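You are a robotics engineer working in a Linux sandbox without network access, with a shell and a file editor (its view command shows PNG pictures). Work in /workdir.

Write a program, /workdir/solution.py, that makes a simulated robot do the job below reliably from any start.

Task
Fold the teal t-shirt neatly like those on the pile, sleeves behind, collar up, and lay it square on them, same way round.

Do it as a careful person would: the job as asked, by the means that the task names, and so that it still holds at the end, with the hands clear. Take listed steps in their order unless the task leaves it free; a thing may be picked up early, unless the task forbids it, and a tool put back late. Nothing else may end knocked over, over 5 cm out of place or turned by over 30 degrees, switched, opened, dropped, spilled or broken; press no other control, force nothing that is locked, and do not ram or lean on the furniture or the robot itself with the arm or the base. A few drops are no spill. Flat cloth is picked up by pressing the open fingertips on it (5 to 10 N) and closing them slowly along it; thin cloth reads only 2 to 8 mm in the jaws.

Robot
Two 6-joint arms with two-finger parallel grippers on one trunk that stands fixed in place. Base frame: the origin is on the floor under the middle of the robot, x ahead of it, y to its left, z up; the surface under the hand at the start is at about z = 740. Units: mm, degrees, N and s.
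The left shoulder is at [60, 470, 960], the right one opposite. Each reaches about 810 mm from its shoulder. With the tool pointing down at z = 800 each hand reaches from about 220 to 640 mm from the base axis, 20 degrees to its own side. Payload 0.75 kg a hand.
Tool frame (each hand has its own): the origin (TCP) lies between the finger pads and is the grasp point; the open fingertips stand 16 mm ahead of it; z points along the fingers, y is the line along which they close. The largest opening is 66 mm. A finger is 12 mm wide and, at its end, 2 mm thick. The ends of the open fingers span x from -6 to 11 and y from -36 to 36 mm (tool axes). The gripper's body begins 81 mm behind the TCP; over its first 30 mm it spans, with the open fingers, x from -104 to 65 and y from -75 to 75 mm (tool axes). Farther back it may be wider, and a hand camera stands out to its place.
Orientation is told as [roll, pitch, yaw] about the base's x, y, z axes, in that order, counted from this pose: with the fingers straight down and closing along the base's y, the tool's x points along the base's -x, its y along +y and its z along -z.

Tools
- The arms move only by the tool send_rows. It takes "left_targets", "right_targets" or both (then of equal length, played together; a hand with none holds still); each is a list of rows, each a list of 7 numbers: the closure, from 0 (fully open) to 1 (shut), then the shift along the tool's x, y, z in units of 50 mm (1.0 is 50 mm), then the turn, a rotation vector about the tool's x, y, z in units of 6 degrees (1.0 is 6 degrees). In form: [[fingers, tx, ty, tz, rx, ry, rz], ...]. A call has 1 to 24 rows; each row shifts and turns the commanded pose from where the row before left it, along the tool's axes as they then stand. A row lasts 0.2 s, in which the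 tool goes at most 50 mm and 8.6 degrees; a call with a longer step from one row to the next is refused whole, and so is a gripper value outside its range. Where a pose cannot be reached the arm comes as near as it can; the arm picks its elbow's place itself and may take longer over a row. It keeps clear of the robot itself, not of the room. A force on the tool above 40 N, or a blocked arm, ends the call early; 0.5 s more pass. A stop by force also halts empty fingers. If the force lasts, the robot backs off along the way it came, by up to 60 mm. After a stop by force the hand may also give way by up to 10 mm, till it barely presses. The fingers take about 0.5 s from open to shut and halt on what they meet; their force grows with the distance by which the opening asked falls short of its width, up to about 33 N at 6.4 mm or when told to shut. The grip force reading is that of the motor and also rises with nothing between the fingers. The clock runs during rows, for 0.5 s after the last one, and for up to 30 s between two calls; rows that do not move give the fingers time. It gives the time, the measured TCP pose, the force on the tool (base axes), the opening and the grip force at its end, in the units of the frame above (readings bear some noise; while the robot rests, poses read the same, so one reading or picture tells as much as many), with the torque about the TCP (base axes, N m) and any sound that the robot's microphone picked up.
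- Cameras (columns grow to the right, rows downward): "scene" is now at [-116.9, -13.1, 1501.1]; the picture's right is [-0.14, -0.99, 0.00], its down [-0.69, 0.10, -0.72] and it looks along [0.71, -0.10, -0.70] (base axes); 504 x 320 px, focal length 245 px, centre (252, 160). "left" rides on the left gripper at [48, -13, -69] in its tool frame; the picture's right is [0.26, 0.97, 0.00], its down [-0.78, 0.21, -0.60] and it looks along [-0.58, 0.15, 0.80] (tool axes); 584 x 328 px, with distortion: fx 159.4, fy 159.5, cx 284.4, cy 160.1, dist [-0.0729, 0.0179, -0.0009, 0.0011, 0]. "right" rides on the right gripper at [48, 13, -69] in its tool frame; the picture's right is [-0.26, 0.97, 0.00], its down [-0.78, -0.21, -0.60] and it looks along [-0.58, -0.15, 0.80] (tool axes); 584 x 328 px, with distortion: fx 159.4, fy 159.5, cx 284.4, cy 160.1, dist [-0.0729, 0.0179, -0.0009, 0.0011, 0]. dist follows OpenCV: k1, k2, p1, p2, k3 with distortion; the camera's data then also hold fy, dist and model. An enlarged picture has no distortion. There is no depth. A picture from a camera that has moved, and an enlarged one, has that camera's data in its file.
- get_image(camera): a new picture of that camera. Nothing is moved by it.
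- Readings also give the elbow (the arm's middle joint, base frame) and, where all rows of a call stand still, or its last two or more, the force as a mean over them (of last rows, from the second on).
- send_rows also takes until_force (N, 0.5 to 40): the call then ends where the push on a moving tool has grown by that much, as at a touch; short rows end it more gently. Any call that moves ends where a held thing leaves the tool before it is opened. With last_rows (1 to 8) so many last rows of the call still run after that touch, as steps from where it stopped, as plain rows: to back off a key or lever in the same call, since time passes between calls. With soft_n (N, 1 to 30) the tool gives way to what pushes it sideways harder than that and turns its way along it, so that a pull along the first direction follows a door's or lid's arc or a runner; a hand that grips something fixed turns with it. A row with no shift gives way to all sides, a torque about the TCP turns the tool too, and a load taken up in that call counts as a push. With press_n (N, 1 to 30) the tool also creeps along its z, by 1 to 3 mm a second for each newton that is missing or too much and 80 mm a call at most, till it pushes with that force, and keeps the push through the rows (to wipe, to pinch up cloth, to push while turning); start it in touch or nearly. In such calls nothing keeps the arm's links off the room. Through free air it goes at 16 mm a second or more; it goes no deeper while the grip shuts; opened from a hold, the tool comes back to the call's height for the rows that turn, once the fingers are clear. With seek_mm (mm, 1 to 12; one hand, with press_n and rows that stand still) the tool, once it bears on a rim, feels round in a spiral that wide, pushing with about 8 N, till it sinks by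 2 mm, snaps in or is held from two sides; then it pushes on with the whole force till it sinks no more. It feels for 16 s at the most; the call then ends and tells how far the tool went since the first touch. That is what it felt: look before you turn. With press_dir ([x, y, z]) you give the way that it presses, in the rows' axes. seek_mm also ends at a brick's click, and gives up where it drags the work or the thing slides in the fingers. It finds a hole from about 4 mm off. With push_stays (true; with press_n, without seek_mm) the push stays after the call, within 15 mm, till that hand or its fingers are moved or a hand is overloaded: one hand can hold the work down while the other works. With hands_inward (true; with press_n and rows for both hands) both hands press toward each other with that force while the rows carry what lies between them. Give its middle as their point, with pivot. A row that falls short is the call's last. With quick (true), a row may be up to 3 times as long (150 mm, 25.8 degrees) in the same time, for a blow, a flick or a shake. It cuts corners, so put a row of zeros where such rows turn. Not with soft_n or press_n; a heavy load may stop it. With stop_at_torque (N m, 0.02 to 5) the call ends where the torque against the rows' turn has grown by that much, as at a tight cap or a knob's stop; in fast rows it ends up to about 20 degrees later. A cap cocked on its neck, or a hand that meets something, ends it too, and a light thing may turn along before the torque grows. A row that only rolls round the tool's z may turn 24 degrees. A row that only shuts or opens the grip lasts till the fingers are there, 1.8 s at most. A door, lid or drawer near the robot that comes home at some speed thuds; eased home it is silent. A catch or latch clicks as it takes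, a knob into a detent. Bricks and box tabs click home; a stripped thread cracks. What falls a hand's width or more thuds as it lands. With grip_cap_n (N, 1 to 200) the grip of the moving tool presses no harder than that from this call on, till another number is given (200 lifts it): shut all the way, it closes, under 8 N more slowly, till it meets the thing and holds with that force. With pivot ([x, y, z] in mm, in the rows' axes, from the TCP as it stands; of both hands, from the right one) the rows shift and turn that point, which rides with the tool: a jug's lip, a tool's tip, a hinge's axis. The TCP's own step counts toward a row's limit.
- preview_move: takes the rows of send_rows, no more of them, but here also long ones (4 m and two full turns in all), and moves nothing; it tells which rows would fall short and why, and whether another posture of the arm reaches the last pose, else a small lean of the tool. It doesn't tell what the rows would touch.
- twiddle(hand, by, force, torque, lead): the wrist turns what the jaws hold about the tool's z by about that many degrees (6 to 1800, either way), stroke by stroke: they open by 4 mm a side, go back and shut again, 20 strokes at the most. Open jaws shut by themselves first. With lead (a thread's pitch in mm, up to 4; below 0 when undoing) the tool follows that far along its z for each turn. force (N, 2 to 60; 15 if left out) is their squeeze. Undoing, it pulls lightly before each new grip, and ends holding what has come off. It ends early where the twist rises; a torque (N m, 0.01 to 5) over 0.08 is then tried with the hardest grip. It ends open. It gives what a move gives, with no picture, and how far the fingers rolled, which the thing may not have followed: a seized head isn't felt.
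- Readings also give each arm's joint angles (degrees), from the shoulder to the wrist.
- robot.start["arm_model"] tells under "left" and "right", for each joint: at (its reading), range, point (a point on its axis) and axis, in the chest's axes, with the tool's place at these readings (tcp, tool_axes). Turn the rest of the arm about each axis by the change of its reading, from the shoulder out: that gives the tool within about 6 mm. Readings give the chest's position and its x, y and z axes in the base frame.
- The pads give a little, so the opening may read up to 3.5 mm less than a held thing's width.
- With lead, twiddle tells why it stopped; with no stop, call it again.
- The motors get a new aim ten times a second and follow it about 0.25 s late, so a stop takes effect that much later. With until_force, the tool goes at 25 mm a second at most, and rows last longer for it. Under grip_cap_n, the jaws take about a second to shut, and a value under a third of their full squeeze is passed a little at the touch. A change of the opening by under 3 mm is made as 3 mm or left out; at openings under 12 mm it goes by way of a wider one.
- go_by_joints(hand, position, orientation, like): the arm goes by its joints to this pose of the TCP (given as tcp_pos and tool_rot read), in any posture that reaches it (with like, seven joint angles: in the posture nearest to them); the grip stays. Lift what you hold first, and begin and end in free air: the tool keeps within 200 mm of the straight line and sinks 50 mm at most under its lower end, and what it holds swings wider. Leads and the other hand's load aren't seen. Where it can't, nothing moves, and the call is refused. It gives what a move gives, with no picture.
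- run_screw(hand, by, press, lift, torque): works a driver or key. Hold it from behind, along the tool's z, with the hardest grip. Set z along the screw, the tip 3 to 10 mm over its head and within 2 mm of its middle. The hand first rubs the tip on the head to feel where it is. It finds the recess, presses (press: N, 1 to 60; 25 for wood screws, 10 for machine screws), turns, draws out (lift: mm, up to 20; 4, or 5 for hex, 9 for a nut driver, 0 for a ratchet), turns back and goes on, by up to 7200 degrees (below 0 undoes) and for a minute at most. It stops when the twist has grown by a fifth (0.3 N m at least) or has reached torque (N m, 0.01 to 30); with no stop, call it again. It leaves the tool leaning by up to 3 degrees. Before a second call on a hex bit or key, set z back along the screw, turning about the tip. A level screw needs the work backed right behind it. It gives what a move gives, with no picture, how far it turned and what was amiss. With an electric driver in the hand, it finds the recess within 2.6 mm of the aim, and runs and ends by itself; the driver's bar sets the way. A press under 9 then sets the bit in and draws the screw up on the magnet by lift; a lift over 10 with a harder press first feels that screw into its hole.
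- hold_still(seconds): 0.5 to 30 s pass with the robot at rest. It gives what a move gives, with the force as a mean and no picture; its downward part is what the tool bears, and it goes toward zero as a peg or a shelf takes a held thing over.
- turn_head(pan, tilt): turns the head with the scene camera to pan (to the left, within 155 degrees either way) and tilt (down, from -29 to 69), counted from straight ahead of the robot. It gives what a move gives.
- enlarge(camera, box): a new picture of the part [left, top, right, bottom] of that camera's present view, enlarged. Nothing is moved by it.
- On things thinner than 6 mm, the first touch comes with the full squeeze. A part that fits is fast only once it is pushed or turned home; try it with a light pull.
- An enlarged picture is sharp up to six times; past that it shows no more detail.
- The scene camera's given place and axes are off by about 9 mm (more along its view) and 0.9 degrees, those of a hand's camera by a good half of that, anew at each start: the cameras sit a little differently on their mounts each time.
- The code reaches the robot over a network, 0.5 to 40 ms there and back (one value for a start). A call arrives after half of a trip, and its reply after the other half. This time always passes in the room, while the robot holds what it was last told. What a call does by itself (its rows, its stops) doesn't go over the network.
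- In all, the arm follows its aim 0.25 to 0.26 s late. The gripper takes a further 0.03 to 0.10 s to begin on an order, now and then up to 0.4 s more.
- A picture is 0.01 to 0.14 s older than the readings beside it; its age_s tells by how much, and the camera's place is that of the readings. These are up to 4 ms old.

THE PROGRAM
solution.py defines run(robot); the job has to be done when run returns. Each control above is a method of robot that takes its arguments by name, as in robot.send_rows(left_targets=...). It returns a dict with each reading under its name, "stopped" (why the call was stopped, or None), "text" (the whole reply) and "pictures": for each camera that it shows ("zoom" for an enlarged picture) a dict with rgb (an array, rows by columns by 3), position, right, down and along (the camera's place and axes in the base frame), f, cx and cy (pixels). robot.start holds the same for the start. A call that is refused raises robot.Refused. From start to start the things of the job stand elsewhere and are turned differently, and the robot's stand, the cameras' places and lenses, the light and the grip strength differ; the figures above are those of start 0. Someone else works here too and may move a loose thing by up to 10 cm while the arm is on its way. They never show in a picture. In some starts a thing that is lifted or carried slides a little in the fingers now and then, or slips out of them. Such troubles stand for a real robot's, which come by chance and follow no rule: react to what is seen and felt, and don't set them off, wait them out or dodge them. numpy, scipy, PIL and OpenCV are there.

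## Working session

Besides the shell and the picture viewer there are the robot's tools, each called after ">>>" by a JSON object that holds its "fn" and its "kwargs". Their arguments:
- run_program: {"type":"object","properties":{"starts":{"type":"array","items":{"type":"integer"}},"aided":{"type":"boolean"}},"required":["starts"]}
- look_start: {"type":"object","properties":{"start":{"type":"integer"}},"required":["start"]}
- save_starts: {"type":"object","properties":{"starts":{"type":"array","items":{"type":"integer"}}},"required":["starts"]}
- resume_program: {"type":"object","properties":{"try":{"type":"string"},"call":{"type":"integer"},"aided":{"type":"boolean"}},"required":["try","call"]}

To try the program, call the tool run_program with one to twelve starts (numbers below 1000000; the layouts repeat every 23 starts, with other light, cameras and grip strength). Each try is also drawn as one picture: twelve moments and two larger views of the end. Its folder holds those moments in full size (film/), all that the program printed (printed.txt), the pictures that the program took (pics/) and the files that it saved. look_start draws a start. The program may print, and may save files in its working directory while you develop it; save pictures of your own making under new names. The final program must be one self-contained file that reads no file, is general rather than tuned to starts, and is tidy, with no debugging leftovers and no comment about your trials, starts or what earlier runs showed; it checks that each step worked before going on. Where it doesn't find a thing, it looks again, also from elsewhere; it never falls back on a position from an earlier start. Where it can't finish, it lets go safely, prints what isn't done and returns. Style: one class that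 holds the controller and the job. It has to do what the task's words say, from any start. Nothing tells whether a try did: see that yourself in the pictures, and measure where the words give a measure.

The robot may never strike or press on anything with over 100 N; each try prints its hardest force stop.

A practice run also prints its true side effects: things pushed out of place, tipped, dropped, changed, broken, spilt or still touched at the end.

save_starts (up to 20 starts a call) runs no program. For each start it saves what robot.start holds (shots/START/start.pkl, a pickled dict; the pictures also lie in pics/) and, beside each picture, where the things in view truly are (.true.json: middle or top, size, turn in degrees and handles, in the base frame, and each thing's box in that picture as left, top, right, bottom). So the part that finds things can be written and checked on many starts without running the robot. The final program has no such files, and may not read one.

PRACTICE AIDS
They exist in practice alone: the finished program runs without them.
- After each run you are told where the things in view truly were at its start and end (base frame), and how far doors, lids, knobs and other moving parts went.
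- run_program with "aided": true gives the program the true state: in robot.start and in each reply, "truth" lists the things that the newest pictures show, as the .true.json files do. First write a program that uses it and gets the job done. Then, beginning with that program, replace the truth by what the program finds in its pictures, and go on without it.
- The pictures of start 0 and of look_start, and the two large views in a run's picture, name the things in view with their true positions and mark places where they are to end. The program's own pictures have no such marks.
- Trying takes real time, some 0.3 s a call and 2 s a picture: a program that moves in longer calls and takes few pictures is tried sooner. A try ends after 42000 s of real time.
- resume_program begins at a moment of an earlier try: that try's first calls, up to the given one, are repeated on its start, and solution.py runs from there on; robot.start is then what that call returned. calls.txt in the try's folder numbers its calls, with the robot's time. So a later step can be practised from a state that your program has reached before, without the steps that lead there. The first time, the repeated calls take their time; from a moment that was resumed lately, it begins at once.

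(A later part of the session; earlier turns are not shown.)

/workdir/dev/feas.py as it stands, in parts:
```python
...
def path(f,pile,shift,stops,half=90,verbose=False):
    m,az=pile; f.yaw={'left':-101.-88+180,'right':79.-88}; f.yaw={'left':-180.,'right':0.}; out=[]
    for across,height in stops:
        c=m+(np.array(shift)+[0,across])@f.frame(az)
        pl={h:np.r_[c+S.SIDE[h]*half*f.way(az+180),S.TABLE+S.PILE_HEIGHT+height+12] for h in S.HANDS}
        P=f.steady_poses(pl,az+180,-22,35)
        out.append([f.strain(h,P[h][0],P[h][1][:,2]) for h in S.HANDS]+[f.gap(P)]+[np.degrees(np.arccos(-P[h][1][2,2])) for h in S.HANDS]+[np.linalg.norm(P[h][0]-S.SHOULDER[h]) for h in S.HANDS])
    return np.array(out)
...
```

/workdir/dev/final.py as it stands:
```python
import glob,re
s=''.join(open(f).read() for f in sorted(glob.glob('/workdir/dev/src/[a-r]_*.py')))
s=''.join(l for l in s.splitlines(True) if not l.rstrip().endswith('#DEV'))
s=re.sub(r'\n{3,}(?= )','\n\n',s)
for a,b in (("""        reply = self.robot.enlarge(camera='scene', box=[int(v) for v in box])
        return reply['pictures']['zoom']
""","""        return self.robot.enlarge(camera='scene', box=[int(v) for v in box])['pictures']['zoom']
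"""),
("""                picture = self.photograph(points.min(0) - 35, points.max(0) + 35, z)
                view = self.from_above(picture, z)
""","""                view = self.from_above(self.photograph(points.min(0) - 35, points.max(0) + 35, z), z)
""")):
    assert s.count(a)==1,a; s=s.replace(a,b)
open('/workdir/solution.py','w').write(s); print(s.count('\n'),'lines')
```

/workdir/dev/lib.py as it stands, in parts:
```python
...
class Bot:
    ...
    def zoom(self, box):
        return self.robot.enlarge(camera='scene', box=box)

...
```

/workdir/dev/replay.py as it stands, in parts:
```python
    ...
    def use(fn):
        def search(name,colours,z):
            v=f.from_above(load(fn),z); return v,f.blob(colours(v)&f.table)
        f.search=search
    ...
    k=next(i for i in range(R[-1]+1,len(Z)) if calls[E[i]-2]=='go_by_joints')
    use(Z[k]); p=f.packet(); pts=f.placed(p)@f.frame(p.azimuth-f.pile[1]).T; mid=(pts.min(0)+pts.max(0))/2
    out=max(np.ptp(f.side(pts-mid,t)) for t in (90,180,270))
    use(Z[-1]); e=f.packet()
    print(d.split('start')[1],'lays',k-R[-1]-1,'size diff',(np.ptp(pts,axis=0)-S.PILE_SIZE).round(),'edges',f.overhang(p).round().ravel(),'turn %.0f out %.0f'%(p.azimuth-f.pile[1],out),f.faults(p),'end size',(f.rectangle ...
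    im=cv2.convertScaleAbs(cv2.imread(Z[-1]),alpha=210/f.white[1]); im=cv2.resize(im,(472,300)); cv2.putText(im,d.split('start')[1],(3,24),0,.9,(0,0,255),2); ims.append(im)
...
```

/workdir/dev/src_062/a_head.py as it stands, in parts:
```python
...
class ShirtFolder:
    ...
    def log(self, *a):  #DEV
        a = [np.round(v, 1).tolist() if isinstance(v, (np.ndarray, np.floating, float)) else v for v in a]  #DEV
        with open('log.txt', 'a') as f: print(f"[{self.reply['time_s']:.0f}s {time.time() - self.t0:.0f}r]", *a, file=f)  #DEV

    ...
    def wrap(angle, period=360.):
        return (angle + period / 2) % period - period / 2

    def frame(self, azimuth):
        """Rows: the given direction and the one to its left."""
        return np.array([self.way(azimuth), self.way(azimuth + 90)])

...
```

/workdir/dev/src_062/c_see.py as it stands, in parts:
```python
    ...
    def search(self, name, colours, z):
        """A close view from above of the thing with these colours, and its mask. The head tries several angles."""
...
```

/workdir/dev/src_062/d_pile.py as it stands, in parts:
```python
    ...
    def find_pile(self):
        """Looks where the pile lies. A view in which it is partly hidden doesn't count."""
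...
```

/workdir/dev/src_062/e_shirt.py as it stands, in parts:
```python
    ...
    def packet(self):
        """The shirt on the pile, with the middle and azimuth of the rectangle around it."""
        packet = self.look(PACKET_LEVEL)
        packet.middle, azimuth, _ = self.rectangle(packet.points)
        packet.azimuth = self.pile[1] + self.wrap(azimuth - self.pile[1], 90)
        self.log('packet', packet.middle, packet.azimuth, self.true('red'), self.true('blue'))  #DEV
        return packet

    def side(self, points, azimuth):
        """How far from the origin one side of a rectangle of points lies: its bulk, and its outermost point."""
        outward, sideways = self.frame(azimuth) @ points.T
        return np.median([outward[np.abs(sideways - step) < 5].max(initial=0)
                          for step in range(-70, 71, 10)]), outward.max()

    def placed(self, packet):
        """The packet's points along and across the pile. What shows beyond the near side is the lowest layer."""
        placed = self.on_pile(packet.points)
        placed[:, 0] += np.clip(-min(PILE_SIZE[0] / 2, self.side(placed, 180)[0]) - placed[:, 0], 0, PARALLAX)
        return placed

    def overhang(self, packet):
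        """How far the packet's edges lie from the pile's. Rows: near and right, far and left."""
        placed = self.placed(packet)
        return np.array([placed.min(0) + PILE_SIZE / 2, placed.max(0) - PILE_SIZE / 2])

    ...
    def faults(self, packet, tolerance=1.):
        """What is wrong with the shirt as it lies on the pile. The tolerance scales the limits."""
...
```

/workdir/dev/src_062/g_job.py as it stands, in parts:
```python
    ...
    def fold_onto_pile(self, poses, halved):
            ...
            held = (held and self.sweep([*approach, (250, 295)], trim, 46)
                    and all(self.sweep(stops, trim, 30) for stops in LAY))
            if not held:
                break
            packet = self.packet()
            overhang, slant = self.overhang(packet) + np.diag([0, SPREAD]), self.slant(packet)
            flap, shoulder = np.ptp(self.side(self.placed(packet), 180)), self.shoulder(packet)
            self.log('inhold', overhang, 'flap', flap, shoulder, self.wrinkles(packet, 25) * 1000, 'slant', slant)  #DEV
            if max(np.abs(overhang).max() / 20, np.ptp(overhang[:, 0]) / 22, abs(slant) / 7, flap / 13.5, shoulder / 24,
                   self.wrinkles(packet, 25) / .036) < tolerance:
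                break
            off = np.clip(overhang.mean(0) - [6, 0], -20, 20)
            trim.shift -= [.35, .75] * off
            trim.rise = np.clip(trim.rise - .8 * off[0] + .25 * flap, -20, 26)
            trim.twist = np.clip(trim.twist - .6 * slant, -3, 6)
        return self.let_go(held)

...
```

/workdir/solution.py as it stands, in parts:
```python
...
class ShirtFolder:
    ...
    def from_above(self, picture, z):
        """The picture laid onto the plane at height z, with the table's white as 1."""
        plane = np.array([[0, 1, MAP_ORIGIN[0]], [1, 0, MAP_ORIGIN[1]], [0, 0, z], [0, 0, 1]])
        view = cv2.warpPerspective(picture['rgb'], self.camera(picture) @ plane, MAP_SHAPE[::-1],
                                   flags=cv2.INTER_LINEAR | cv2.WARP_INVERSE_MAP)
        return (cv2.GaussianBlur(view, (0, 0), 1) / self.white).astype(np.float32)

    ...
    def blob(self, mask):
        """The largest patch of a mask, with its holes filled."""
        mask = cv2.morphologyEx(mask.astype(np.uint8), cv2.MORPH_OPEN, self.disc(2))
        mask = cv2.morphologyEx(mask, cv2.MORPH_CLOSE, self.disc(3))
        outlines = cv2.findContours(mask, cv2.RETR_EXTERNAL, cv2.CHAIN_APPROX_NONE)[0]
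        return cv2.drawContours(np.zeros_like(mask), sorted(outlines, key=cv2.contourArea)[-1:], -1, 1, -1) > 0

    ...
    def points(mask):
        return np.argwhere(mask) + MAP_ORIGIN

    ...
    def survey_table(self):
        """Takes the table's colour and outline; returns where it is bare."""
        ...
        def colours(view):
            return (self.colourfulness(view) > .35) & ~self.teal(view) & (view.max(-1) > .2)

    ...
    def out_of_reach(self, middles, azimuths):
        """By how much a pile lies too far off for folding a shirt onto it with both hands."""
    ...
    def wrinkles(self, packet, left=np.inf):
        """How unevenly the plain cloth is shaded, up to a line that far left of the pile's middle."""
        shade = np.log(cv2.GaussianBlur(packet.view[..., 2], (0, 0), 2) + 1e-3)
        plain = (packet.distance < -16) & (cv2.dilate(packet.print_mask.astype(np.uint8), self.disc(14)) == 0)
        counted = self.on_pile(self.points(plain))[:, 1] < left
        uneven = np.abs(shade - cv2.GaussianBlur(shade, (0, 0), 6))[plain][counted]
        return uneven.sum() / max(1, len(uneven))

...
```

>>> {"fn": "run_program", "kwargs": {"starts": [50001,50003,50005,50007,50009,50011,50013,50015,50017,50019,50021,50023]}}

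```text
start 50001: the program ran to its end; ended at 211 s after 146 calls; force stops 0; side effects: none; picture: runs/062_start50001/film.png
truly, at the start (base frame, mm): teal crew t-shirt middle [448.0, 80.0, 768.0], its own corners (two of the hem, then the upper outer ends) [[397.0, 121.0, 742.0], [388.0, 30.0, 742.0], [405.0, -7.0, 741.0], [440.0, 173.0, 741.0]], the middle of its top edge [531.0, 21.0, 742.0], 20% lying open; folded red crew t-shirt middle [425.0, -276.0, 771.0], turned -81.0 degrees; folded blue crew t-shirt middle [438.0, -277.0, 750.0], turned -84.0 degrees
truly, at the end (base frame, mm): teal crew t-shirt middle [419.0, -287.0, 793.0], its own corners (two of the hem, then the upper outer ends) [[513.0, -232.0, 783.0], [523.0, -285.0, 783.0], [425.0, -238.0, 783.0], [446.0, -324.0, 794.0]], the middle of its top edge [531.0, -279.0, 793.0], 27% lying open

start 50003: the program ran to its end; ended at 198 s after 137 calls; force stops 0; side effects: none; picture: runs/062_start50003/film.png
truly, at the start (base frame, mm): teal crew t-shirt middle [426.0, 18.0, 768.0], its own corners (two of the hem, then the upper outer ends) [[361.0, 27.0, 742.0], [400.0, -55.0, 742.0], [434.0, -78.0, 741.0], [371.0, 94.0, 741.0]], the middle of its top edge [527.0, 10.0, 742.0], 20% lying open; folded red crew t-shirt middle [323.0, -269.0, 771.0], turned -105.0 degrees; folded blue crew t-shirt middle [330.0, -280.0, 750.0], turned -108.0 degrees
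truly, at the end (base frame, mm): teal crew t-shirt middle [318.0, -272.0, 793.0], its own corners (two of the hem, then the upper outer ends) [[405.0, -276.0, 783.0], [401.0, -321.0, 783.0], [346.0, -238.0, 783.0], [337.0, -321.0, 793.0]], the middle of its top edge [435.0, -294.0, 782.0], 30% lying open

start 50005: the program ran to its end; ended at 200 s after 138 calls; force stops 0; side effects: none; picture: runs/062_start50005/film.png
truly, at the start (base frame, mm): teal crew t-shirt middle [345.0, 20.0, 768.0], its own corners (two of the hem, then the upper outer ends) [[280.0, 32.0, 742.0], [317.0, -52.0, 742.0], [350.0, -76.0, 741.0], [293.0, 98.0, 741.0]], the middle of its top edge [446.0, 10.0, 742.0], 21% lying open; folded red crew t-shirt middle [407.0, -271.0, 771.0], turned -69.0 degrees; folded blue crew t-shirt middle [420.0, -273.0, 750.0], turned -72.0 degrees
truly, at the end (base frame, mm): teal crew t-shirt middle [398.0, -270.0, 795.0], its own corners (two of the hem, then the upper outer ends) [[487.0, -194.0, 783.0], [471.0, -239.0, 788.0], [413.0, -211.0, 783.0], [429.0, -313.0, 803.0]], the middle of its top edge [502.0, -226.0, 785.0], 27% lying open

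start 50007: the program ran to its end; ended at 210 s after 146 calls; force stops 0; side effects: none; picture: runs/062_start50007/film.png
truly, at the start (base frame, mm): teal crew t-shirt middle [416.0, 44.0, 768.0], its own corners (two of the hem, then the upper outer ends) [[351.0, 49.0, 742.0], [397.0, -31.0, 742.0], [432.0, -51.0, 741.0], [357.0, 116.0, 741.0]], the middle of its top edge [518.0, 44.0, 742.0], 21% lying open
truly, at the end (base frame, mm): teal crew t-shirt middle [339.0, -424.0, 792.0], its own corners (two of the hem, then the upper outer ends) [[461.0, -404.0, 783.0], [403.0, -438.0, 783.0], [304.0, -395.0, 782.0], [407.0, -464.0, 788.0]], the middle of its top edge [453.0, -441.0, 788.0], 28% lying open; folded red crew t-shirt middle [348.0, -420.0, 771.0], turned -95.0 degrees; folded blue crew t-shirt middle [358.0, -429.0, 750.0], turned -97.0 degrees

start 50009: the program ran to its end; ended at 153 s after 101 calls; force stops 0; side effects: none; picture: runs/062_start50009/film.png
truly, at the start (base frame, mm): teal crew t-shirt middle [454.0, 164.0, 768.0], its own corners (two of the hem, then the upper outer ends) [[394.0, 190.0, 742.0], [410.0, 100.0, 742.0], [436.0, 69.0, 741.0], [422.0, 251.0, 741.0]], the middle of its top edge [550.0, 129.0, 742.0], 21% lying open; folded red crew t-shirt middle [369.0, -194.0, 771.0], turned -104.0 degrees; folded blue crew t-shirt middle [377.0, -206.0, 750.0], turned -106.0 degrees
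truly, at the end (base frame, mm): teal crew t-shirt middle [370.0, -195.0, 793.0], its own corners (two of the hem, then the upper outer ends) [[482.0, -188.0, 783.0], [461.0, -229.0, 783.0], [403.0, -137.0, 782.0], [394.0, -239.0, 791.0]], the middle of its top edge [476.0, -233.0, 785.0], 27% lying open

start 50011: the program ran to its end; ended at 183 s after 130 calls; force stops 0; side effects: none; picture: runs/062_start50011/film.png
truly, at the start (base frame, mm): teal crew t-shirt middle [484.0, 153.0, 768.0], its own corners (two of the hem, then the upper outer ends) [[420.0, 167.0, 742.0], [452.0, 82.0, 742.0], [485.0, 56.0, 741.0], [436.0, 233.0, 741.0]], the middle of its top edge [585.0, 137.0, 742.0], 20% lying open; folded red crew t-shirt middle [391.0, -245.0, 771.0], turned -83.0 degrees; folded blue crew t-shirt middle [404.0, -248.0, 750.0], turned -86.0 degrees
truly, at the end (base frame, mm): teal crew t-shirt middle [392.0, -244.0, 793.0], its own corners (two of the hem, then the upper outer ends) [[500.0, -177.0, 781.0], [471.0, -230.0, 783.0], [392.0, -190.0, 782.0], [436.0, -276.0, 791.0]], the middle of its top edge [506.0, -244.0, 786.0], 27% lying open

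start 50013: the program ran to its end; ended at 164 s after 107 calls; force stops 0; side effects: none; picture: runs/062_start50013/film.png
truly, at the start (base frame, mm): teal crew t-shirt middle [396.0, 158.0, 768.0], its own corners (two of the hem, then the upper outer ends) [[336.0, 185.0, 742.0], [351.0, 95.0, 742.0], [377.0, 63.0, 741.0], [365.0, 246.0, 741.0]], the middle of its top edge [491.0, 122.0, 742.0], 20% lying open; folded red crew t-shirt middle [431.0, -178.0, 771.0], turned -102.0 degrees; folded blue crew t-shirt middle [439.0, -191.0, 750.0], turned -104.0 degrees
truly, at the end (base frame, mm): teal crew t-shirt middle [429.0, -182.0, 793.0], its own corners (two of the hem, then the upper outer ends) [[518.0, -190.0, 783.0], [514.0, -245.0, 783.0], [475.0, -159.0, 783.0], [456.0, -236.0, 791.0]], the middle of its top edge [545.0, -200.0, 795.0], 28% lying open

start 50015: the program ran to its end; ended at 206 s after 137 calls; force stops 0; side effects: none; picture: runs/062_start50015/film.png
truly, at the start (base frame, mm): teal crew t-shirt middle [439.0, 66.0, 768.0], its own corners (two of the hem, then the upper outer ends) [[384.0, 102.0, 742.0], [385.0, 10.0, 742.0], [406.0, -25.0, 741.0], [422.0, 158.0, 741.0]], the middle of its top edge [528.0, 16.0, 742.0], 20% lying open; folded red crew t-shirt middle [450.0, -357.0, 771.0], turned -115.0 degrees; folded blue crew t-shirt middle [455.0, -363.0, 750.0], turned -117.0 degrees
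truly, at the end (base frame, mm): teal crew t-shirt middle [428.0, -370.0, 792.0], its own corners (two of the hem, then the upper outer ends) [[553.0, -384.0, 783.0], [494.0, -414.0, 783.0], [446.0, -328.0, 783.0], [447.0, -415.0, 791.0]], the middle of its top edge [528.0, -421.0, 787.0], 29% lying open; folded red crew t-shirt middle [436.0, -374.0, 771.0], turned -117.0 degrees; folded blue crew t-shirt middle [454.0, -363.0, 750.0], turned -117.0 degrees

start 50017: the program ran to its end; ended at 206 s after 138 calls; force stops 0; side effects: none; picture: runs/062_start50017/film.png
truly, at the start (base frame, mm): teal crew t-shirt middle [349.0, 147.0, 768.0], its own corners (two of the hem, then the upper outer ends) [[284.0, 142.0, 742.0], [340.0, 70.0, 742.0], [378.0, 54.0, 741.0], [280.0, 209.0, 741.0]], the middle of its top edge [450.0, 161.0, 742.0], 21% lying open; folded red crew t-shirt middle [420.0, -285.0, 771.0], turned -60.0 degrees; folded blue crew t-shirt middle [432.0, -290.0, 750.0], turned -63.0 degrees
truly, at the end (base frame, mm): teal crew t-shirt middle [404.0, -301.0, 793.0], its own corners (two of the hem, then the upper outer ends) [[475.0, -247.0, 783.0], [472.0, -291.0, 787.0], [411.0, -252.0, 783.0], [452.0, -331.0, 799.0]], the middle of its top edge [513.0, -236.0, 782.0], 30% lying open

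start 50019: the program ran to its end; ended at 204 s after 141 calls; force stops 0; side effects: none; picture: runs/062_start50019/film.png
truly, at the start (base frame, mm): teal crew t-shirt middle [381.0, 117.0, 768.0], its own corners (two of the hem, then the upper outer ends) [[319.0, 137.0, 742.0], [344.0, 49.0, 742.0], [374.0, 21.0, 741.0], [340.0, 201.0, 741.0]], the middle of its top edge [480.0, 94.0, 742.0], 20% lying open; folded red crew t-shirt middle [469.0, -318.0, 771.0], turned -77.0 degrees; folded blue crew t-shirt middle [483.0, -317.0, 750.0], turned -80.0 degrees
truly, at the end (base frame, mm): teal crew t-shirt middle [478.0, -314.0, 793.0], its own corners (two of the hem, then the upper outer ends) [[571.0, -252.0, 783.0], [561.0, -293.0, 783.0], [481.0, -251.0, 783.0], [528.0, -339.0, 792.0]], the middle of its top edge [586.0, -282.0, 783.0], 28% lying open

start 50021: the program ran to its end; ended at 199 s after 135 calls; force stops 0; side effects: none; picture: runs/062_start50021/film.png
truly, at the start (base frame, mm): teal crew t-shirt middle [427.0, 85.0, 768.0], its own corners (two of the hem, then the upper outer ends) [[362.0, 82.0, 742.0], [417.0, 8.0, 742.0], [454.0, -8.0, 741.0], [359.0, 149.0, 741.0]], the middle of its top edge [528.0, 97.0, 742.0], 20% lying open; folded red crew t-shirt middle [470.0, -212.0, 771.0], turned -72.0 degrees; folded blue crew t-shirt middle [483.0, -212.0, 750.0], turned -75.0 degrees
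truly, at the end (base frame, mm): teal crew t-shirt middle [479.0, -200.0, 792.0], its own corners (two of the hem, then the upper outer ends) [[557.0, -117.0, 783.0], [578.0, -190.0, 783.0], [481.0, -159.0, 783.0], [523.0, -206.0, 787.0]], the middle of its top edge [578.0, -146.0, 786.0], 30% lying open

start 50023: the program ran to its end; ended at 188 s after 132 calls; force stops 0; side effects: none; picture: runs/062_start50023/film.png
truly, at the start (base frame, mm): teal crew t-shirt middle [365.0, 136.0, 768.0], its own corners (two of the hem, then the upper outer ends) [[300.0, 142.0, 742.0], [345.0, 61.0, 742.0], [380.0, 41.0, 741.0], [306.0, 209.0, 741.0]], the middle of its top edge [467.0, 135.0, 742.0], 21% lying open; folded red crew t-shirt middle [351.0, -275.0, 771.0], turned -73.0 degrees; folded blue crew t-shirt middle [364.0, -274.0, 750.0], turned -76.0 degrees
truly, at the end (base frame, mm): teal crew t-shirt middle [353.0, -267.0, 793.0], its own corners (two of the hem, then the upper outer ends) [[446.0, -214.0, 783.0], [445.0, -256.0, 783.0], [348.0, -222.0, 786.0], [388.0, -291.0, 794.0]], the middle of its top edge [463.0, -239.0, 784.0], 28% lying open
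```

```bash
cd /workdir; cat runs/062_start*/printed.txt; python3 - <<'E'
s=open('dev/replay.py').read()
s=s.replace("    use(Z[-1]); e=f.packet()\n","""    first=(f.overhang(p).round().ravel(),p.azimuth-f.pile[1],f.faults(p)); off,turn=f.frame(p.azimuth)@(f.pile[0]-p.middle),f.pile[1]-p.azimuth
    use(Z[R[0]]); f.pile=None; f.find_pile(); home=f.pile
    use(Z[-1]); e=f.packet(); f.pile=e.middle+off@f.frame(e.azimuth),e.azimuth+turn
    q=f.placed(e)@f.frame(-turn).T; m=(q.min(0)+q.max(0))/2
""")
i=s.index("    print(d.split"); j=s.index("\n",i)
s=s[:i]+"""    print(d.split('start')[1],'looks',len(Z),'lays',k-R[-1]-1,'size',(np.ptp(pts,axis=0)-S.PILE_SIZE).round(),'edges',first[0],'turn %.0f out %.0f'%(first[1],out),first[2],'| end size',(np.ptp(q,axis=0)-S.PILE_SIZE).round(),'out %.0f'%max(np.ptp(f.side(q-m,t)) for t in (90,180,270)),f.faults(e),'pile off %.0f mm %.0f deg'%(np.linalg.norm(f.pile[0]-home[0]),f.wrap(f.pile[1]-home[1])))"""+s[j:]
open('dev/replay.py','w').write(s)
E
python3 dev/replay.py 062
```

```text
50001 looks 17 lays 3 size [-1. -5.] edges [13.  4. 12. -3.] turn 1 out 5 [] | end size [-2.  1.] out 8 [] pile off 8 mm -5 deg
50003 looks 16 lays 2 size [-6.  3.] edges [ 2. -3. -5.  3.] turn -2 out 1 [] | end size [-6.  4.] out 1 [] pile off 1 mm 4 deg
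50005 looks 16 lays 2 size [-10. -13.] edges [ 8. 10. -4.  1.] turn 2 out 2 [] | end size [-13.  -8.] out 4 [] pile off 7 mm -4 deg
50007 looks 16 lays 2 size [24.  4.] edges [-12.  -6.  11.  -1.] turn 0 out 13 ['its size is not that of the pile'] | end size [23.  9.] out 13 ['its size is not that of the pile'] pile off 13 mm -4 deg
50009 looks 11 lays 1 size [-2. -7.] edges [12.  2.  9. -4.] turn -0 out 2 [] | end size [-2. -7.] out 2 [] pile off 0 mm 0 deg
50011 looks 15 lays 1 size [-4. -4.] edges [ 6. 11.  2.  7.] turn 1 out 10 [] | end size [-3. -4.] out 11 [] pile off 5 mm -1 deg
50013 looks 12 lays 2 size [-5. -2.] edges [ 7. -4. -1. -5.] turn -1 out 2 [] | end size [-5. -2.] out 2 [] pile off 0 mm 0 deg
50015 looks 15 lays 1 size [ 3. -2.] edges [-4.  3. -2.  2.] turn 1 out 11 [] | end size [-3. 11.] out 9 [] pile off 21 mm -3 deg
50017 looks 16 lays 2 size [-1.  6.] edges [ 0. -4. -1.  3.] turn -0 out 6 [] | end size [-2. 10.] out 7 [] pile off 9 mm -4 deg
50019 looks 16 lays 2 size [ -9. -14.] edges [10.  9.  1. -4.] turn -1 out 2 [] | end size [-10.  -9.] out 1 [] pile off 11 mm 6 deg
50021 looks 16 lays 2 size [ 3. 11.] edges [ 4. -4.  8.  8.] turn 0 out 1 [] | end size [ 0. 15.] out 1 [] pile off 17 mm 8 deg
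50023 looks 15 lays 1 size [-5.  1.] edges [15.  8.  2. 12.] turn -3 out 6 [] | end size [-11.   9.] out 7 [] pile off 6 mm 3 deg
```

View /workdir/pics/a.png

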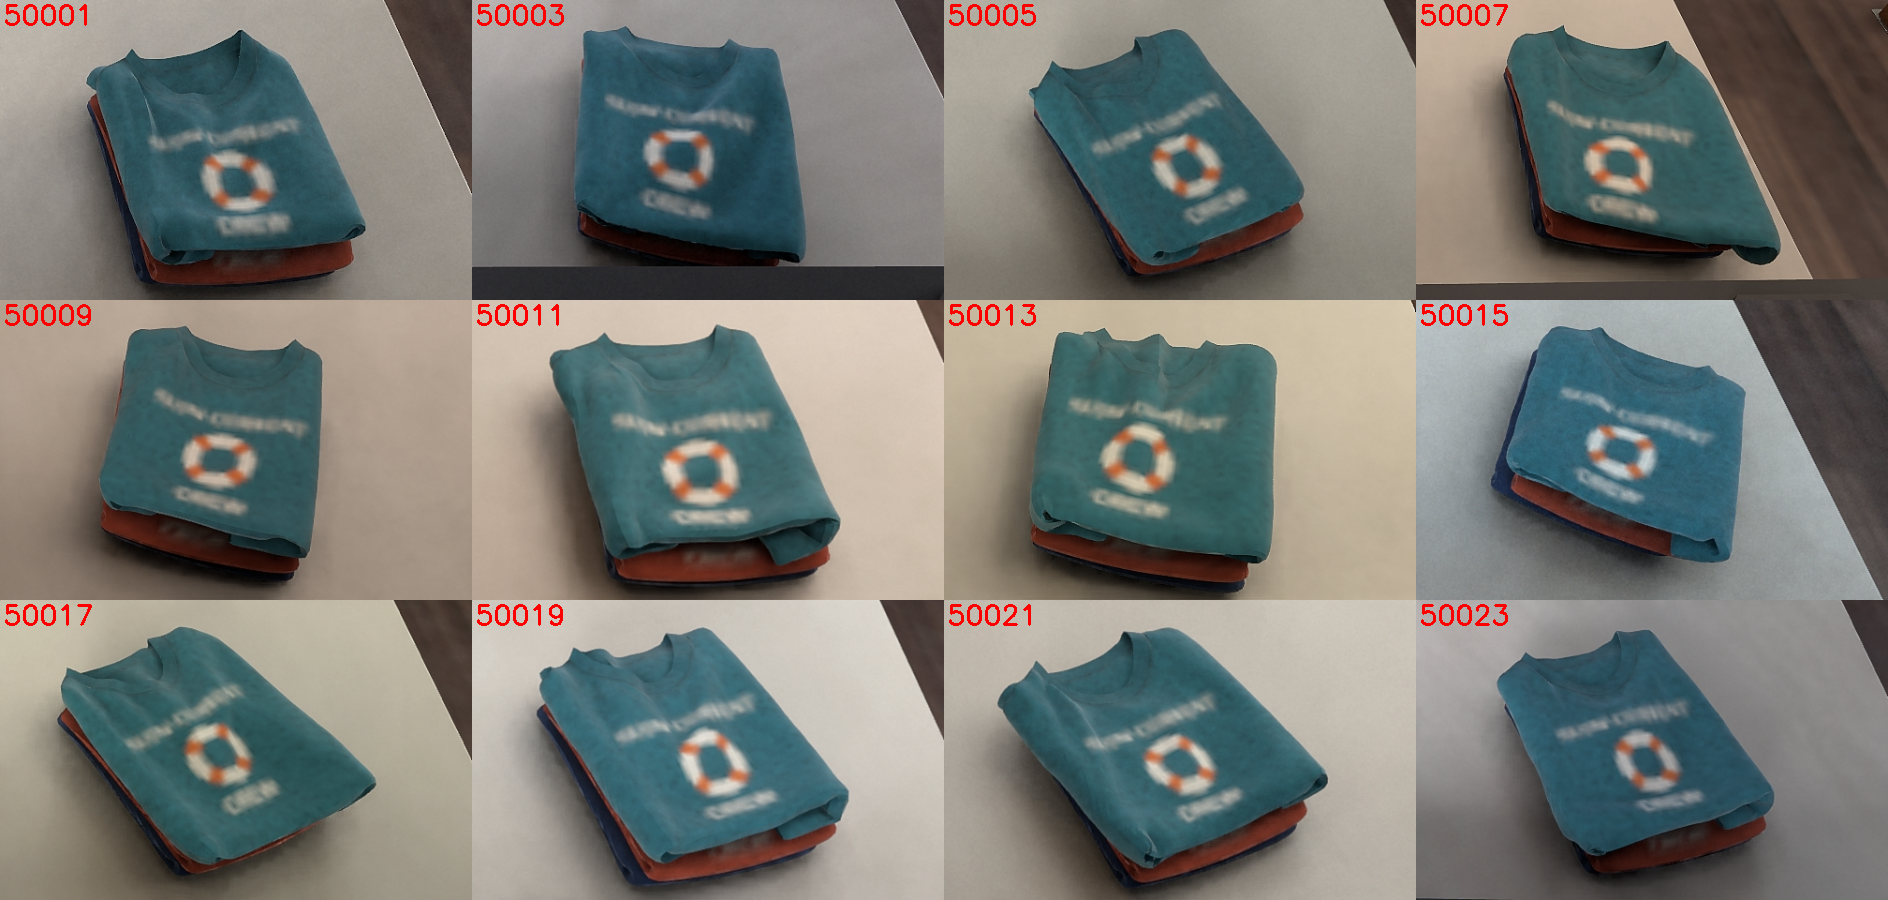

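```bash
cd /workdir && python3 - <<'E'
import glob,re,ast,numpy as np
A=[]
for r in ('039','041','043','044','045','046','047'):
    for d in sorted(glob.glob(f'runs/{r}_start*')):
        seq=[]
        for l in open(d+'/log.txt'):
            m=re.search(r'inhold (\[\[.*?\]\]) flap (\S+)',l)
            if m: o=np.array(ast.literal_eval(m[1])); seq.append((round(o[1,0]-o[0,0]),round(float(m[2]))))
            m=re.search(r'faults (\[.*?\]) .* out (\S+)',l)
            if m:
                fin=(round(ast.literal_eval(m[1])[0]-229),round(float(m[2]))); A.append((len(seq),*seq[-1],*fin))
                if max(s[0] for s in seq)>9 or fin[0]>10 or len(seq)>2: print(d[5:],seq,'->',fin)
                seq=[]
A=np.array(A); print(len(A),np.bincount(A[:,0]),np.percentile(A[:,3]-A[:,1],[0,5,50,95,100]))
E
```

```text
Traceback (most recent call last):
  File "<stdin>", line 11, in <module>
IndexError: list index out of range
```

```bash
cd /workdir && python3 - <<'E'
import glob,re,ast,numpy as np
A=[]
for r in ('039','041','043','044','045','046','047'):
    for d in sorted(glob.glob(f'runs/{r}_start*')):
        seq=[]
        for l in open(d+'/log.txt'):
            m=re.search(r'inhold (\[\[.*?\]\]).*? flap (\S+)',l)
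            if m: o=np.array(ast.literal_eval(m[1])); seq.append((round(o[1,0]-o[0,0]),round(float(m[2]))))
            m=re.search(r'faults (\[.*?\]) .* out (\S+)',l)
            if m and seq:
                fin=(round(ast.literal_eval(m[1])[0]-229),round(float(m[2]))); A.append((len(seq),*seq[-1],*fin))
                if max(s[0] for s in seq)>9 or fin[0]>10 or len(seq)>2: print(d[5:],seq,'->',fin)
                seq=[]
A=np.array(A); print(len(A),np.bincount(A[:,0]),np.percentile(A[:,3]-A[:,1],[0,5,50,95,100]))
E
sed -e 's/^    use(Z\[k\]); p=f.packet();/    for fn in Z[R[-1]+1:k]:\n        use(fn); h=f.packet(); o=f.overhang(h); print("   held",round(o[1,0]-o[0,0]),round(np.ptp(f.side(f.placed(h),180))),end="")\n&/' dev/replay.py > /tmp/rp.py; for r in 048 062; do python3 /tmp/rp.py $r | cut -c1-110; done
```

```text
043_start77 [(3, 15), (4, 11), (-6, 2)] -> (-6, 8)
043_start78 [(-3, 9), (-14, 0), (6, 16), (-6, 2)] -> (-16, 3)
043_start87 [(10, 0)] -> (-4, 4)
044_start120 [(20, 13), (20, 17), (1, 11)] -> (7, 10)
044_start123 [(7, 5), (1, 2), (-10, 0)] -> (2, 3)
044_start97 [(12, 8)] -> (5, 6)
045_start143 [(14, 9)] -> (11, 12)
045_start146 [(-1, 1), (-5, 6), (-1, 2)] -> (5, 5)
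045_start157 [(0, 0), (8, 2), (6, 1), (11, 6)] -> (8, 7)
046_start187 [(4, 10)] -> (12, 14)
047_start217 [(10, 8)] -> (-12, 3)
047_start227 [(12, 4), (4, 3)] -> (-3, 2)
61 [ 0 41 14  4  2] [-22. -12.  -1.  10.  14.]
   held 0 02301 looks 15 lays 1 size [-4. -5.] edges [11.  3.  6.  8.] turn -4 out 4 [] | end size [-4. -4.] o
   held 6 92303 looks 15 lays 1 size [23.  1.] edges [ -4. -11.  12.  -0.] turn 4 out 14 [] | end size [17.  3
   held 6 02306 looks 15 lays 1 size [4. 9.] edges [10. -0.  9. 13.] turn 2 out 3 [] | end size [ 3. 22.] out 
   held -5 0   held -10 02309 looks 16 lays 2 size [ -8. -12.] edges [11.  8.  2. -2.] turn 2 out 5 [] | end s
   held -1 02310 looks 18 lays 1 size [-13.  -9.] edges [ 7. -0. -6. -9.] turn -1 out 6 [] | end size [-15. -1
   held 7 0   held -5 02312 looks 16 lays 2 size [ -8. -18.] edges [ 12.   7.   3. -10.] turn -0 out 2 [] | en
   held -8 02314 looks 11 lays 1 size [-14.   4.] edges [11. -9. -3.  5.] turn -4 out 3 [] | end size [-14.   
   held -5 02315 looks 15 lays 1 size [-7. -9.] edges [12.  8.  3.  0.] turn 1 out 2 [] | end size [-5.  0.] o
   held 5 0   held -5 02317 looks 16 lays 2 size [-8.  9.] edges [  1. -11.  -6.  -1.] turn -2 out 3 [] | end 
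   held 14 02319 looks 15 lays 1 size [ 7. 12.] edges [ 4.  6. 10. 18.] turn -0 out 1 [] | end size [ 6. 20.] 
   held 3 02321 looks 15 lays 1 size [-10.  -8.] edges [13.  4. -1. -0.] turn -1 out 2 [] | end size [-14.  -3
   held -8 02322 looks 15 lays 1 size [-8. -5.] edges [16.  3.  7. -1.] turn 0 out 6 [] | end size [-7.  2.] o
   held 3 0   held -2 0   held -2 050001 looks 17 lays 3 size [-1. -5.] edges [13.  4. 12. -3.] turn 1 out 5 [
   held 12 0   held 3 050003 looks 16 lays 2 size [-6.  3.] edges [ 2. -3. -5.  3.] turn -2 out 1 [] | end siz
   held -8 2   held -6 050005 looks 16 lays 2 size [-10. -13.] edges [ 8. 10. -4.  1.] turn 2 out 2 [] | end s
   held 25 13   held 23 1150007 looks 16 lays 2 size [24.  4.] edges [-12.  -6.  11.  -1.] turn 0 out 13 ['its
   held 2 050009 looks 11 lays 1 size [-2. -7.] edges [12.  2.  9. -4.] turn -0 out 2 [] | end size [-2. -7.] 
   held -5 850011 looks 15 lays 1 size [-4. -4.] edges [ 6. 11.  2.  7.] turn 1 out 10 [] | end size [-3. -4.]
   held 2 0   held -2 050013 looks 12 lays 2 size [-5. -2.] edges [ 7. -4. -1. -5.] turn -1 out 2 [] | end siz
   held 6 750015 looks 15 lays 1 size [ 3. -2.] edges [-4.  3. -2.  2.] turn 1 out 11 [] | end size [-3. 11.] 
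   held 11 0   held 2 050017 looks 16 lays 2 size [-1.  6.] edges [ 0. -4. -1.  3.] turn -0 out 6 [] | end siz
   held 0 11   held -13 050019 looks 16 lays 2 size [ -9. -14.] edges [10.  9.  1. -4.] turn -1 out 2 [] | end
   held 10 0   held -2 050021 looks 16 lays 2 size [ 3. 11.] edges [ 4. -4.  8.  8.] turn 0 out 1 [] | end siz
   held -10 050023 looks 15 lays 1 size [-5.  1.] edges [15.  8.  2. 12.] turn -3 out 6 [] | end size [-11.   
```

```bash
cd /workdir && python3 - <<'E'
p='dev/src/g_job.py'; s=open(p).read()
a="""            if max(np.abs(overhang).max() / 20, np.ptp(overhang[:, 0]) / 22, abs(slant) / 7, flap / 13.5, shoulder / 24,
                   self.wrinkles(packet, 25) / .036) < tolerance:
"""
b="""            longer = overhang[1, 0] - overhang[0, 0]
            if max(np.abs(overhang).max() / 20, longer / 17, -longer / 22, abs(slant) / 7, flap / 13.5, shoulder / 24,
                   self.wrinkles(packet, 25) / .036) < tolerance:
"""
assert s.count(a)==1; open(p,'w').write(s.replace(a,b))
E
python3 dev/final.py && python3 -m py_compile solution.py && diff dev/final_062.py solution.py; cp solution.py dev/final_063.py; cp -r dev/src dev/src_063; md5sum solution.py
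```

```text
1062 lines
990c990,991
<             if max(np.abs(overhang).max() / 20, np.ptp(overhang[:, 0]) / 22, abs(slant) / 7, flap / 13.5, shoulder / 24,
---
>             longer = overhang[1, 0] - overhang[0, 0]
>             if max(np.abs(overhang).max() / 20, longer / 17, -longer / 22, abs(slant) / 7, flap / 13.5, shoulder / 24,
bf7fa4a4ce156cea5cca7e82c2698d4f  solution.py
```

>>> {"fn": "run_program", "kwargs": {"starts": [50002,50004,50006,50008,50010,50012,50014,50016,50018,50020,50022,50030]}}

```text
start 50002: the program ran to its end; ended at 196 s after 134 calls; force stops 0; side effects: none; picture: runs/063_start50002/film.png
truly, at the start (base frame, mm): teal crew t-shirt middle [446.0, 159.0, 768.0], its own corners (two of the hem, then the upper outer ends) [[381.0, 168.0, 742.0], [421.0, 85.0, 742.0], [455.0, 63.0, 741.0], [391.0, 234.0, 741.0]], the middle of its top edge [547.0, 152.0, 742.0], 21% lying open; folded red crew t-shirt middle [342.0, -359.0, 771.0], turned -90.0 degrees; folded blue crew t-shirt middle [353.0, -367.0, 750.0], turned -92.0 degrees
truly, at the end (base frame, mm): teal crew t-shirt middle [357.0, -355.0, 793.0], its own corners (two of the hem, then the upper outer ends) [[469.0, -305.0, 783.0], [434.0, -360.0, 783.0], [371.0, -300.0, 782.0], [404.0, -387.0, 792.0]], the middle of its top edge [472.0, -363.0, 782.0], 28% lying open; folded red crew t-shirt middle [360.0, -356.0, 771.0], turned -90.0 degrees; folded blue crew t-shirt middle [371.0, -361.0, 750.0], turned -92.0 degrees

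start 50004: the program ran to its end; ended at 152 s after 99 calls; force stops 0; side effects: none; picture: runs/063_start50004/film.png
truly, at the start (base frame, mm): teal crew t-shirt middle [351.0, 133.0, 768.0], its own corners (two of the hem, then the upper outer ends) [[290.0, 159.0, 742.0], [308.0, 68.0, 742.0], [335.0, 38.0, 741.0], [317.0, 220.0, 741.0]], the middle of its top edge [447.0, 101.0, 742.0], 20% lying open; folded red crew t-shirt middle [332.0, -241.0, 771.0], turned -121.0 degrees; folded blue crew t-shirt middle [335.0, -249.0, 750.0], turned -124.0 degrees
truly, at the end (base frame, mm): teal crew t-shirt middle [329.0, -244.0, 793.0], its own corners (two of the hem, then the upper outer ends) [[435.0, -272.0, 783.0], [404.0, -306.0, 783.0], [379.0, -216.0, 783.0], [324.0, -293.0, 791.0]], the middle of its top edge [426.0, -298.0, 786.0], 28% lying open

start 50006: the program ran to its end; ended at 188 s after 134 calls; force stops 0; side effects: none; picture: runs/063_start50006/film.png
truly, at the start (base frame, mm): teal crew t-shirt middle [335.0, 49.0, 768.0], its own corners (two of the hem, then the upper outer ends) [[272.0, 66.0, 742.0], [301.0, -21.0, 742.0], [332.0, -48.0, 741.0], [290.0, 131.0, 741.0]], the middle of its top edge [435.0, 30.0, 742.0], 21% lying open; folded red crew t-shirt middle [453.0, -315.0, 771.0], turned -110.0 degrees; folded blue crew t-shirt middle [458.0, -323.0, 750.0], turned -113.0 degrees
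truly, at the end (base frame, mm): teal crew t-shirt middle [428.0, -324.0, 793.0], its own corners (two of the hem, then the upper outer ends) [[554.0, -328.0, 783.0], [499.0, -362.0, 783.0], [453.0, -285.0, 783.0], [450.0, -373.0, 791.0]], the middle of its top edge [531.0, -368.0, 788.0], 28% lying open; folded red crew t-shirt middle [435.0, -328.0, 771.0], turned -112.0 degrees

start 50008: the program ran to its end; ended at 199 s after 137 calls; force stops 0; side effects: none; picture: runs/063_start50008/film.png
truly, at the start (base frame, mm): teal crew t-shirt middle [325.0, 105.0, 768.0], its own corners (two of the hem, then the upper outer ends) [[267.0, 136.0, 742.0], [277.0, 45.0, 742.0], [301.0, 11.0, 741.0], [299.0, 195.0, 741.0]], the middle of its top edge [419.0, 64.0, 742.0], 20% lying open; folded red crew t-shirt middle [446.0, -388.0, 771.0], turned -72.0 degrees; folded blue crew t-shirt middle [459.0, -388.0, 750.0], turned -74.0 degrees
truly, at the end (base frame, mm): teal crew t-shirt middle [430.0, -392.0, 792.0], its own corners (two of the hem, then the upper outer ends) [[522.0, -316.0, 783.0], [504.0, -382.0, 783.0], [426.0, -352.0, 783.0], [483.0, -414.0, 791.0]], the middle of its top edge [537.0, -349.0, 784.0], 29% lying open; folded red crew t-shirt middle [439.0, -389.0, 771.0], turned -71.0 degrees; folded blue crew t-shirt middle [451.0, -386.0, 750.0], turned -73.0 degrees

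start 50010: the program ran to its end; ended at 211 s after 148 calls; force stops 0; side effects: none; picture: runs/063_start50010/film.png
truly, at the start (base frame, mm): teal crew t-shirt middle [411.0, 115.0, 768.0], its own corners (two of the hem, then the upper outer ends) [[346.0, 117.0, 742.0], [395.0, 39.0, 742.0], [431.0, 20.0, 741.0], [349.0, 184.0, 741.0]], the middle of its top edge [513.0, 119.0, 742.0], 20% lying open; folded red crew t-shirt middle [430.0, -385.0, 771.0], turned -101.0 degrees; folded blue crew t-shirt middle [438.0, -399.0, 750.0], turned -104.0 degrees
truly, at the end (base frame, mm): teal crew t-shirt middle [430.0, -405.0, 793.0], its own corners (two of the hem, then the upper outer ends) [[547.0, -389.0, 783.0], [503.0, -456.0, 783.0], [446.0, -378.0, 783.0], [473.0, -447.0, 789.0]], the middle of its top edge [541.0, -424.0, 787.0], 30% lying open; folded red crew t-shirt middle [437.0, -409.0, 771.0], turned -102.0 degrees; folded blue crew t-shirt middle [456.0, -398.0, 750.0], turned -104.0 degrees

start 50012: the program ran to its end; ended at 217 s after 158 calls; force stops 0; side effects: none; picture: runs/063_start50012/film.png
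truly, at the start (base frame, mm): teal crew t-shirt middle [557.0, 186.0, 768.0], its own corners (two of the hem, then the upper outer ends) [[498.0, 214.0, 742.0], [511.0, 123.0, 742.0], [537.0, 91.0, 741.0], [527.0, 274.0, 741.0]], the middle of its top edge [652.0, 149.0, 742.0], 21% lying open; folded red crew t-shirt middle [542.0, -304.0, 771.0], turned -103.0 degrees; folded blue crew t-shirt middle [550.0, -317.0, 750.0], turned -105.0 degrees
truly, at the end (base frame, mm): teal crew t-shirt middle [541.0, -292.0, 794.0], its own corners (two of the hem, then the upper outer ends) [[656.0, -274.0, 783.0], [635.0, -316.0, 783.0], [567.0, -239.0, 783.0], [572.0, -340.0, 792.0]], the middle of its top edge [646.0, -318.0, 790.0], 26% lying open; yellow wide-footed mug middle [3.0, 737.0, 772.0], turned 30.0 degrees

start 50014: the program ran to its end; ended at 195 s after 138 calls; force stops 0; side effects: none; picture: runs/063_start50014/film.png
truly, at the start (base frame, mm): teal crew t-shirt middle [439.0, 64.0, 768.0], its own corners (two of the hem, then the upper outer ends) [[374.0, 65.0, 742.0], [424.0, -11.0, 742.0], [461.0, -30.0, 741.0], [375.0, 132.0, 741.0]], the middle of its top edge [541.0, 71.0, 742.0], 20% lying open; folded red crew t-shirt middle [327.0, -251.0, 771.0], turned -80.0 degrees; folded blue crew t-shirt middle [341.0, -251.0, 750.0], turned -83.0 degrees
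truly, at the end (base frame, mm): teal crew t-shirt middle [327.0, -262.0, 793.0], its own corners (two of the hem, then the upper outer ends) [[408.0, -226.0, 783.0], [423.0, -247.0, 783.0], [348.0, -186.0, 782.0], [360.0, -309.0, 792.0]], the middle of its top edge [440.0, -243.0, 778.0], 26% lying open

start 50016: the program ran to its end; ended at 148 s after 101 calls; force stops 0; side effects: none; picture: runs/063_start50016/film.png
truly, at the start (base frame, mm): teal crew t-shirt middle [368.0, 125.0, 768.0], its own corners (two of the hem, then the upper outer ends) [[313.0, 161.0, 742.0], [314.0, 70.0, 742.0], [335.0, 34.0, 741.0], [351.0, 217.0, 741.0]], the middle of its top edge [457.0, 75.0, 742.0], 20% lying open; folded red crew t-shirt middle [355.0, -246.0, 771.0], turned -119.0 degrees; folded blue crew t-shirt middle [359.0, -253.0, 750.0], turned -121.0 degrees
truly, at the end (base frame, mm): teal crew t-shirt middle [354.0, -245.0, 793.0], its own corners (two of the hem, then the upper outer ends) [[458.0, -266.0, 783.0], [415.0, -314.0, 783.0], [397.0, -222.0, 783.0], [360.0, -294.0, 791.0]], the middle of its top edge [454.0, -299.0, 784.0], 29% lying open

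start 50018: the program ran to its end; ended at 195 s after 132 calls; force stops 0; side effects: none; picture: runs/063_start50018/film.png
truly, at the start (base frame, mm): teal crew t-shirt middle [408.0, 39.0, 768.0], its own corners (two of the hem, then the upper outer ends) [[343.0, 39.0, 742.0], [395.0, -37.0, 742.0], [431.0, -55.0, 741.0], [343.0, 106.0, 741.0]], the middle of its top edge [510.0, 47.0, 742.0], 20% lying open; folded red crew t-shirt middle [383.0, -327.0, 771.0], turned -63.0 degrees; folded blue crew t-shirt middle [396.0, -332.0, 750.0], turned -65.0 degrees
truly, at the end (base frame, mm): teal crew t-shirt middle [389.0, -310.0, 793.0], its own corners (two of the hem, then the upper outer ends) [[467.0, -241.0, 789.0], [466.0, -282.0, 783.0], [380.0, -256.0, 783.0], [440.0, -327.0, 792.0]], the middle of its top edge [489.0, -255.0, 784.0], 28% lying open; folded red crew t-shirt middle [391.0, -314.0, 771.0], turned -57.0 degrees

start 50020: the program ran to its end; ended at 208 s after 145 calls; force stops 0; side effects: none; picture: runs/063_start50020/film.png
truly, at the start (base frame, mm): teal crew t-shirt middle [461.0, 157.0, 768.0], its own corners (two of the hem, then the upper outer ends) [[396.0, 159.0, 742.0], [445.0, 81.0, 742.0], [481.0, 62.0, 741.0], [399.0, 226.0, 741.0]], the middle of its top edge [563.0, 161.0, 742.0], 21% lying open; folded red crew t-shirt middle [426.0, -256.0, 771.0], turned -82.0 degrees; folded blue crew t-shirt middle [440.0, -258.0, 750.0], turned -85.0 degrees
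truly, at the end (base frame, mm): teal crew t-shirt middle [421.0, -258.0, 795.0], its own corners (two of the hem, then the upper outer ends) [[517.0, -233.0, 783.0], [498.0, -249.0, 790.0], [430.0, -200.0, 783.0], [452.0, -299.0, 801.0]], the middle of its top edge [533.0, -229.0, 784.0], 27% lying open

start 50022: the program ran to its end; ended at 231 s after 169 calls; force stops 0; side effects: none; picture: runs/063_start50022/film.png
truly, at the start (base frame, mm): teal crew t-shirt middle [550.0, 114.0, 768.0], its own corners (two of the hem, then the upper outer ends) [[491.0, 141.0, 742.0], [505.0, 51.0, 742.0], [530.0, 19.0, 741.0], [520.0, 202.0, 741.0]], the middle of its top edge [645.0, 77.0, 742.0], 21% lying open
truly, at the end (base frame, mm): teal crew t-shirt middle [530.0, -323.0, 793.0], its own corners (two of the hem, then the upper outer ends) [[659.0, -327.0, 783.0], [622.0, -376.0, 783.0], [575.0, -270.0, 783.0], [522.0, -370.0, 797.0]], the middle of its top edge [620.0, -372.0, 794.0], 28% lying open

start 50030: the program ran to its end; ended at 114 s after 81 calls; force stops 0; side effects: none; picture: runs/063_start50030/film.png
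truly, at the start (base frame, mm): teal crew t-shirt middle [416.0, 44.0, 768.0], its own corners (two of the hem, then the upper outer ends) [[351.0, 49.0, 742.0], [397.0, -31.0, 742.0], [432.0, -51.0, 741.0], [357.0, 116.0, 741.0]], the middle of its top edge [518.0, 44.0, 742.0], 21% lying open
truly, at the end (base frame, mm): teal crew t-shirt middle [399.0, 109.0, 747.0], its own corners (two of the hem, then the upper outer ends) [[541.0, -17.0, 749.0], [230.0, 42.0, 742.0], [238.0, 136.0, 747.0], [581.0, 65.0, 741.0]], the middle of its top edge [372.0, -3.0, 742.0], 51% lying open; folded red crew t-shirt middle [360.0, -413.0, 771.0], turned -90.0 degrees; folded blue crew t-shirt middle [371.0, -422.0, 750.0], turned -93.0 degrees
Not done: the pile cannot be brought within reach of both hands
```

```bash
cd /workdir && cat > /tmp/t.py <<'E'
import sys;sys.path.insert(0,'/workdir')
import solution as S, cv2, glob, json, numpy as np
def load(fn):
    p=json.load(open(fn[:-3]+'json')); p['rgb']=cv2.imread(fn)[...,::-1].copy(); return p
ims=[]
for d in ('runs/063_start50030','runs/062_start50007'):
    f=S.ShirtFolder.__new__(S.ShirtFolder); f.mount=np.zeros(6); f.pile=None; f.home=None
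    f.overview=load(sorted(glob.glob(d+'/pics/*scene.png'))[1]); bare=f.survey_table(); P=f.points(f.table); print(d,'table',P.min(0),P.max(0),f.white,f.near)
    v=f.from_above(f.overview,S.TABLE); im=np.clip(v[...,::-1]*190,0,255).astype(np.uint8).copy()
    for m,c in ((bare,(0,255,0)),(f.table,(0,0,255))): cv2.drawContours(im,cv2.findContours(m.astype(np.uint8),1,1)[0],-1,c,2)
    Z=sorted(glob.glob(d+'/pics/*zoom.png'))[6:]
    def use(fn):
        def search(name,colours,z):
            v=f.from_above(load(fn),z); return v,f.blob(colours(v)&f.table)
        f.search=search
    use(Z[0]); f.find_pile(); print(f.pile,f.out_of_reach(*f.pile))
    ims.append(np.hstack([cv2.resize(f.overview['rgb'][...,::-1],(756,480)),cv2.resize(im,(783,480))]))
cv2.imwrite('pics/a.png',np.vstack(ims))
E
python3 /tmp/t.py; grep -h '] table' runs/04[3-7]_start*/log.txt | awk '{print $6}' | sort -n | tr '\n' ' '
```

```text
runs/063_start50030 table [ 140. -535.] [817. 545.] [205. 202. 187.] 232.0
(array([ 350. , -385.5]), 0.0) 198.93490685686686
runs/062_start50007 table [ 140. -594.] [837. 521.] [249. 226. 202.] 232.0
(array([ 370.31239554, -432.41289601]), 1.1573330163955688) 251.2819088461929
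-620.0 -615.0 -603.0 -593.0 -593.0 -592.0 -590.0 -590.0 -589.0 -589.0 -588.0 -586.0 -584.0 -582.0 -582.0 -580.0 -580.0 -577.0 -575.0 -573.0 -573.0 -570.0 -569.0 -569.0 -568.0 -567.0 -564.0 -562.0 -561.0 -560.0 -559.0 -559.0 -558.0 -557.0 -557.0 -555.0 -551.0 -550.0 -549.0 -547.0 -546.0 -542.0 -541.0 -537.0 -537.0 -533.0 -530.0 -530.0 -529.0 -527.0 -524.0 -522.0 -516.0 -514.0 -513.0 -510.0 -510.0 -507.0 -480.0 -461.0 
```

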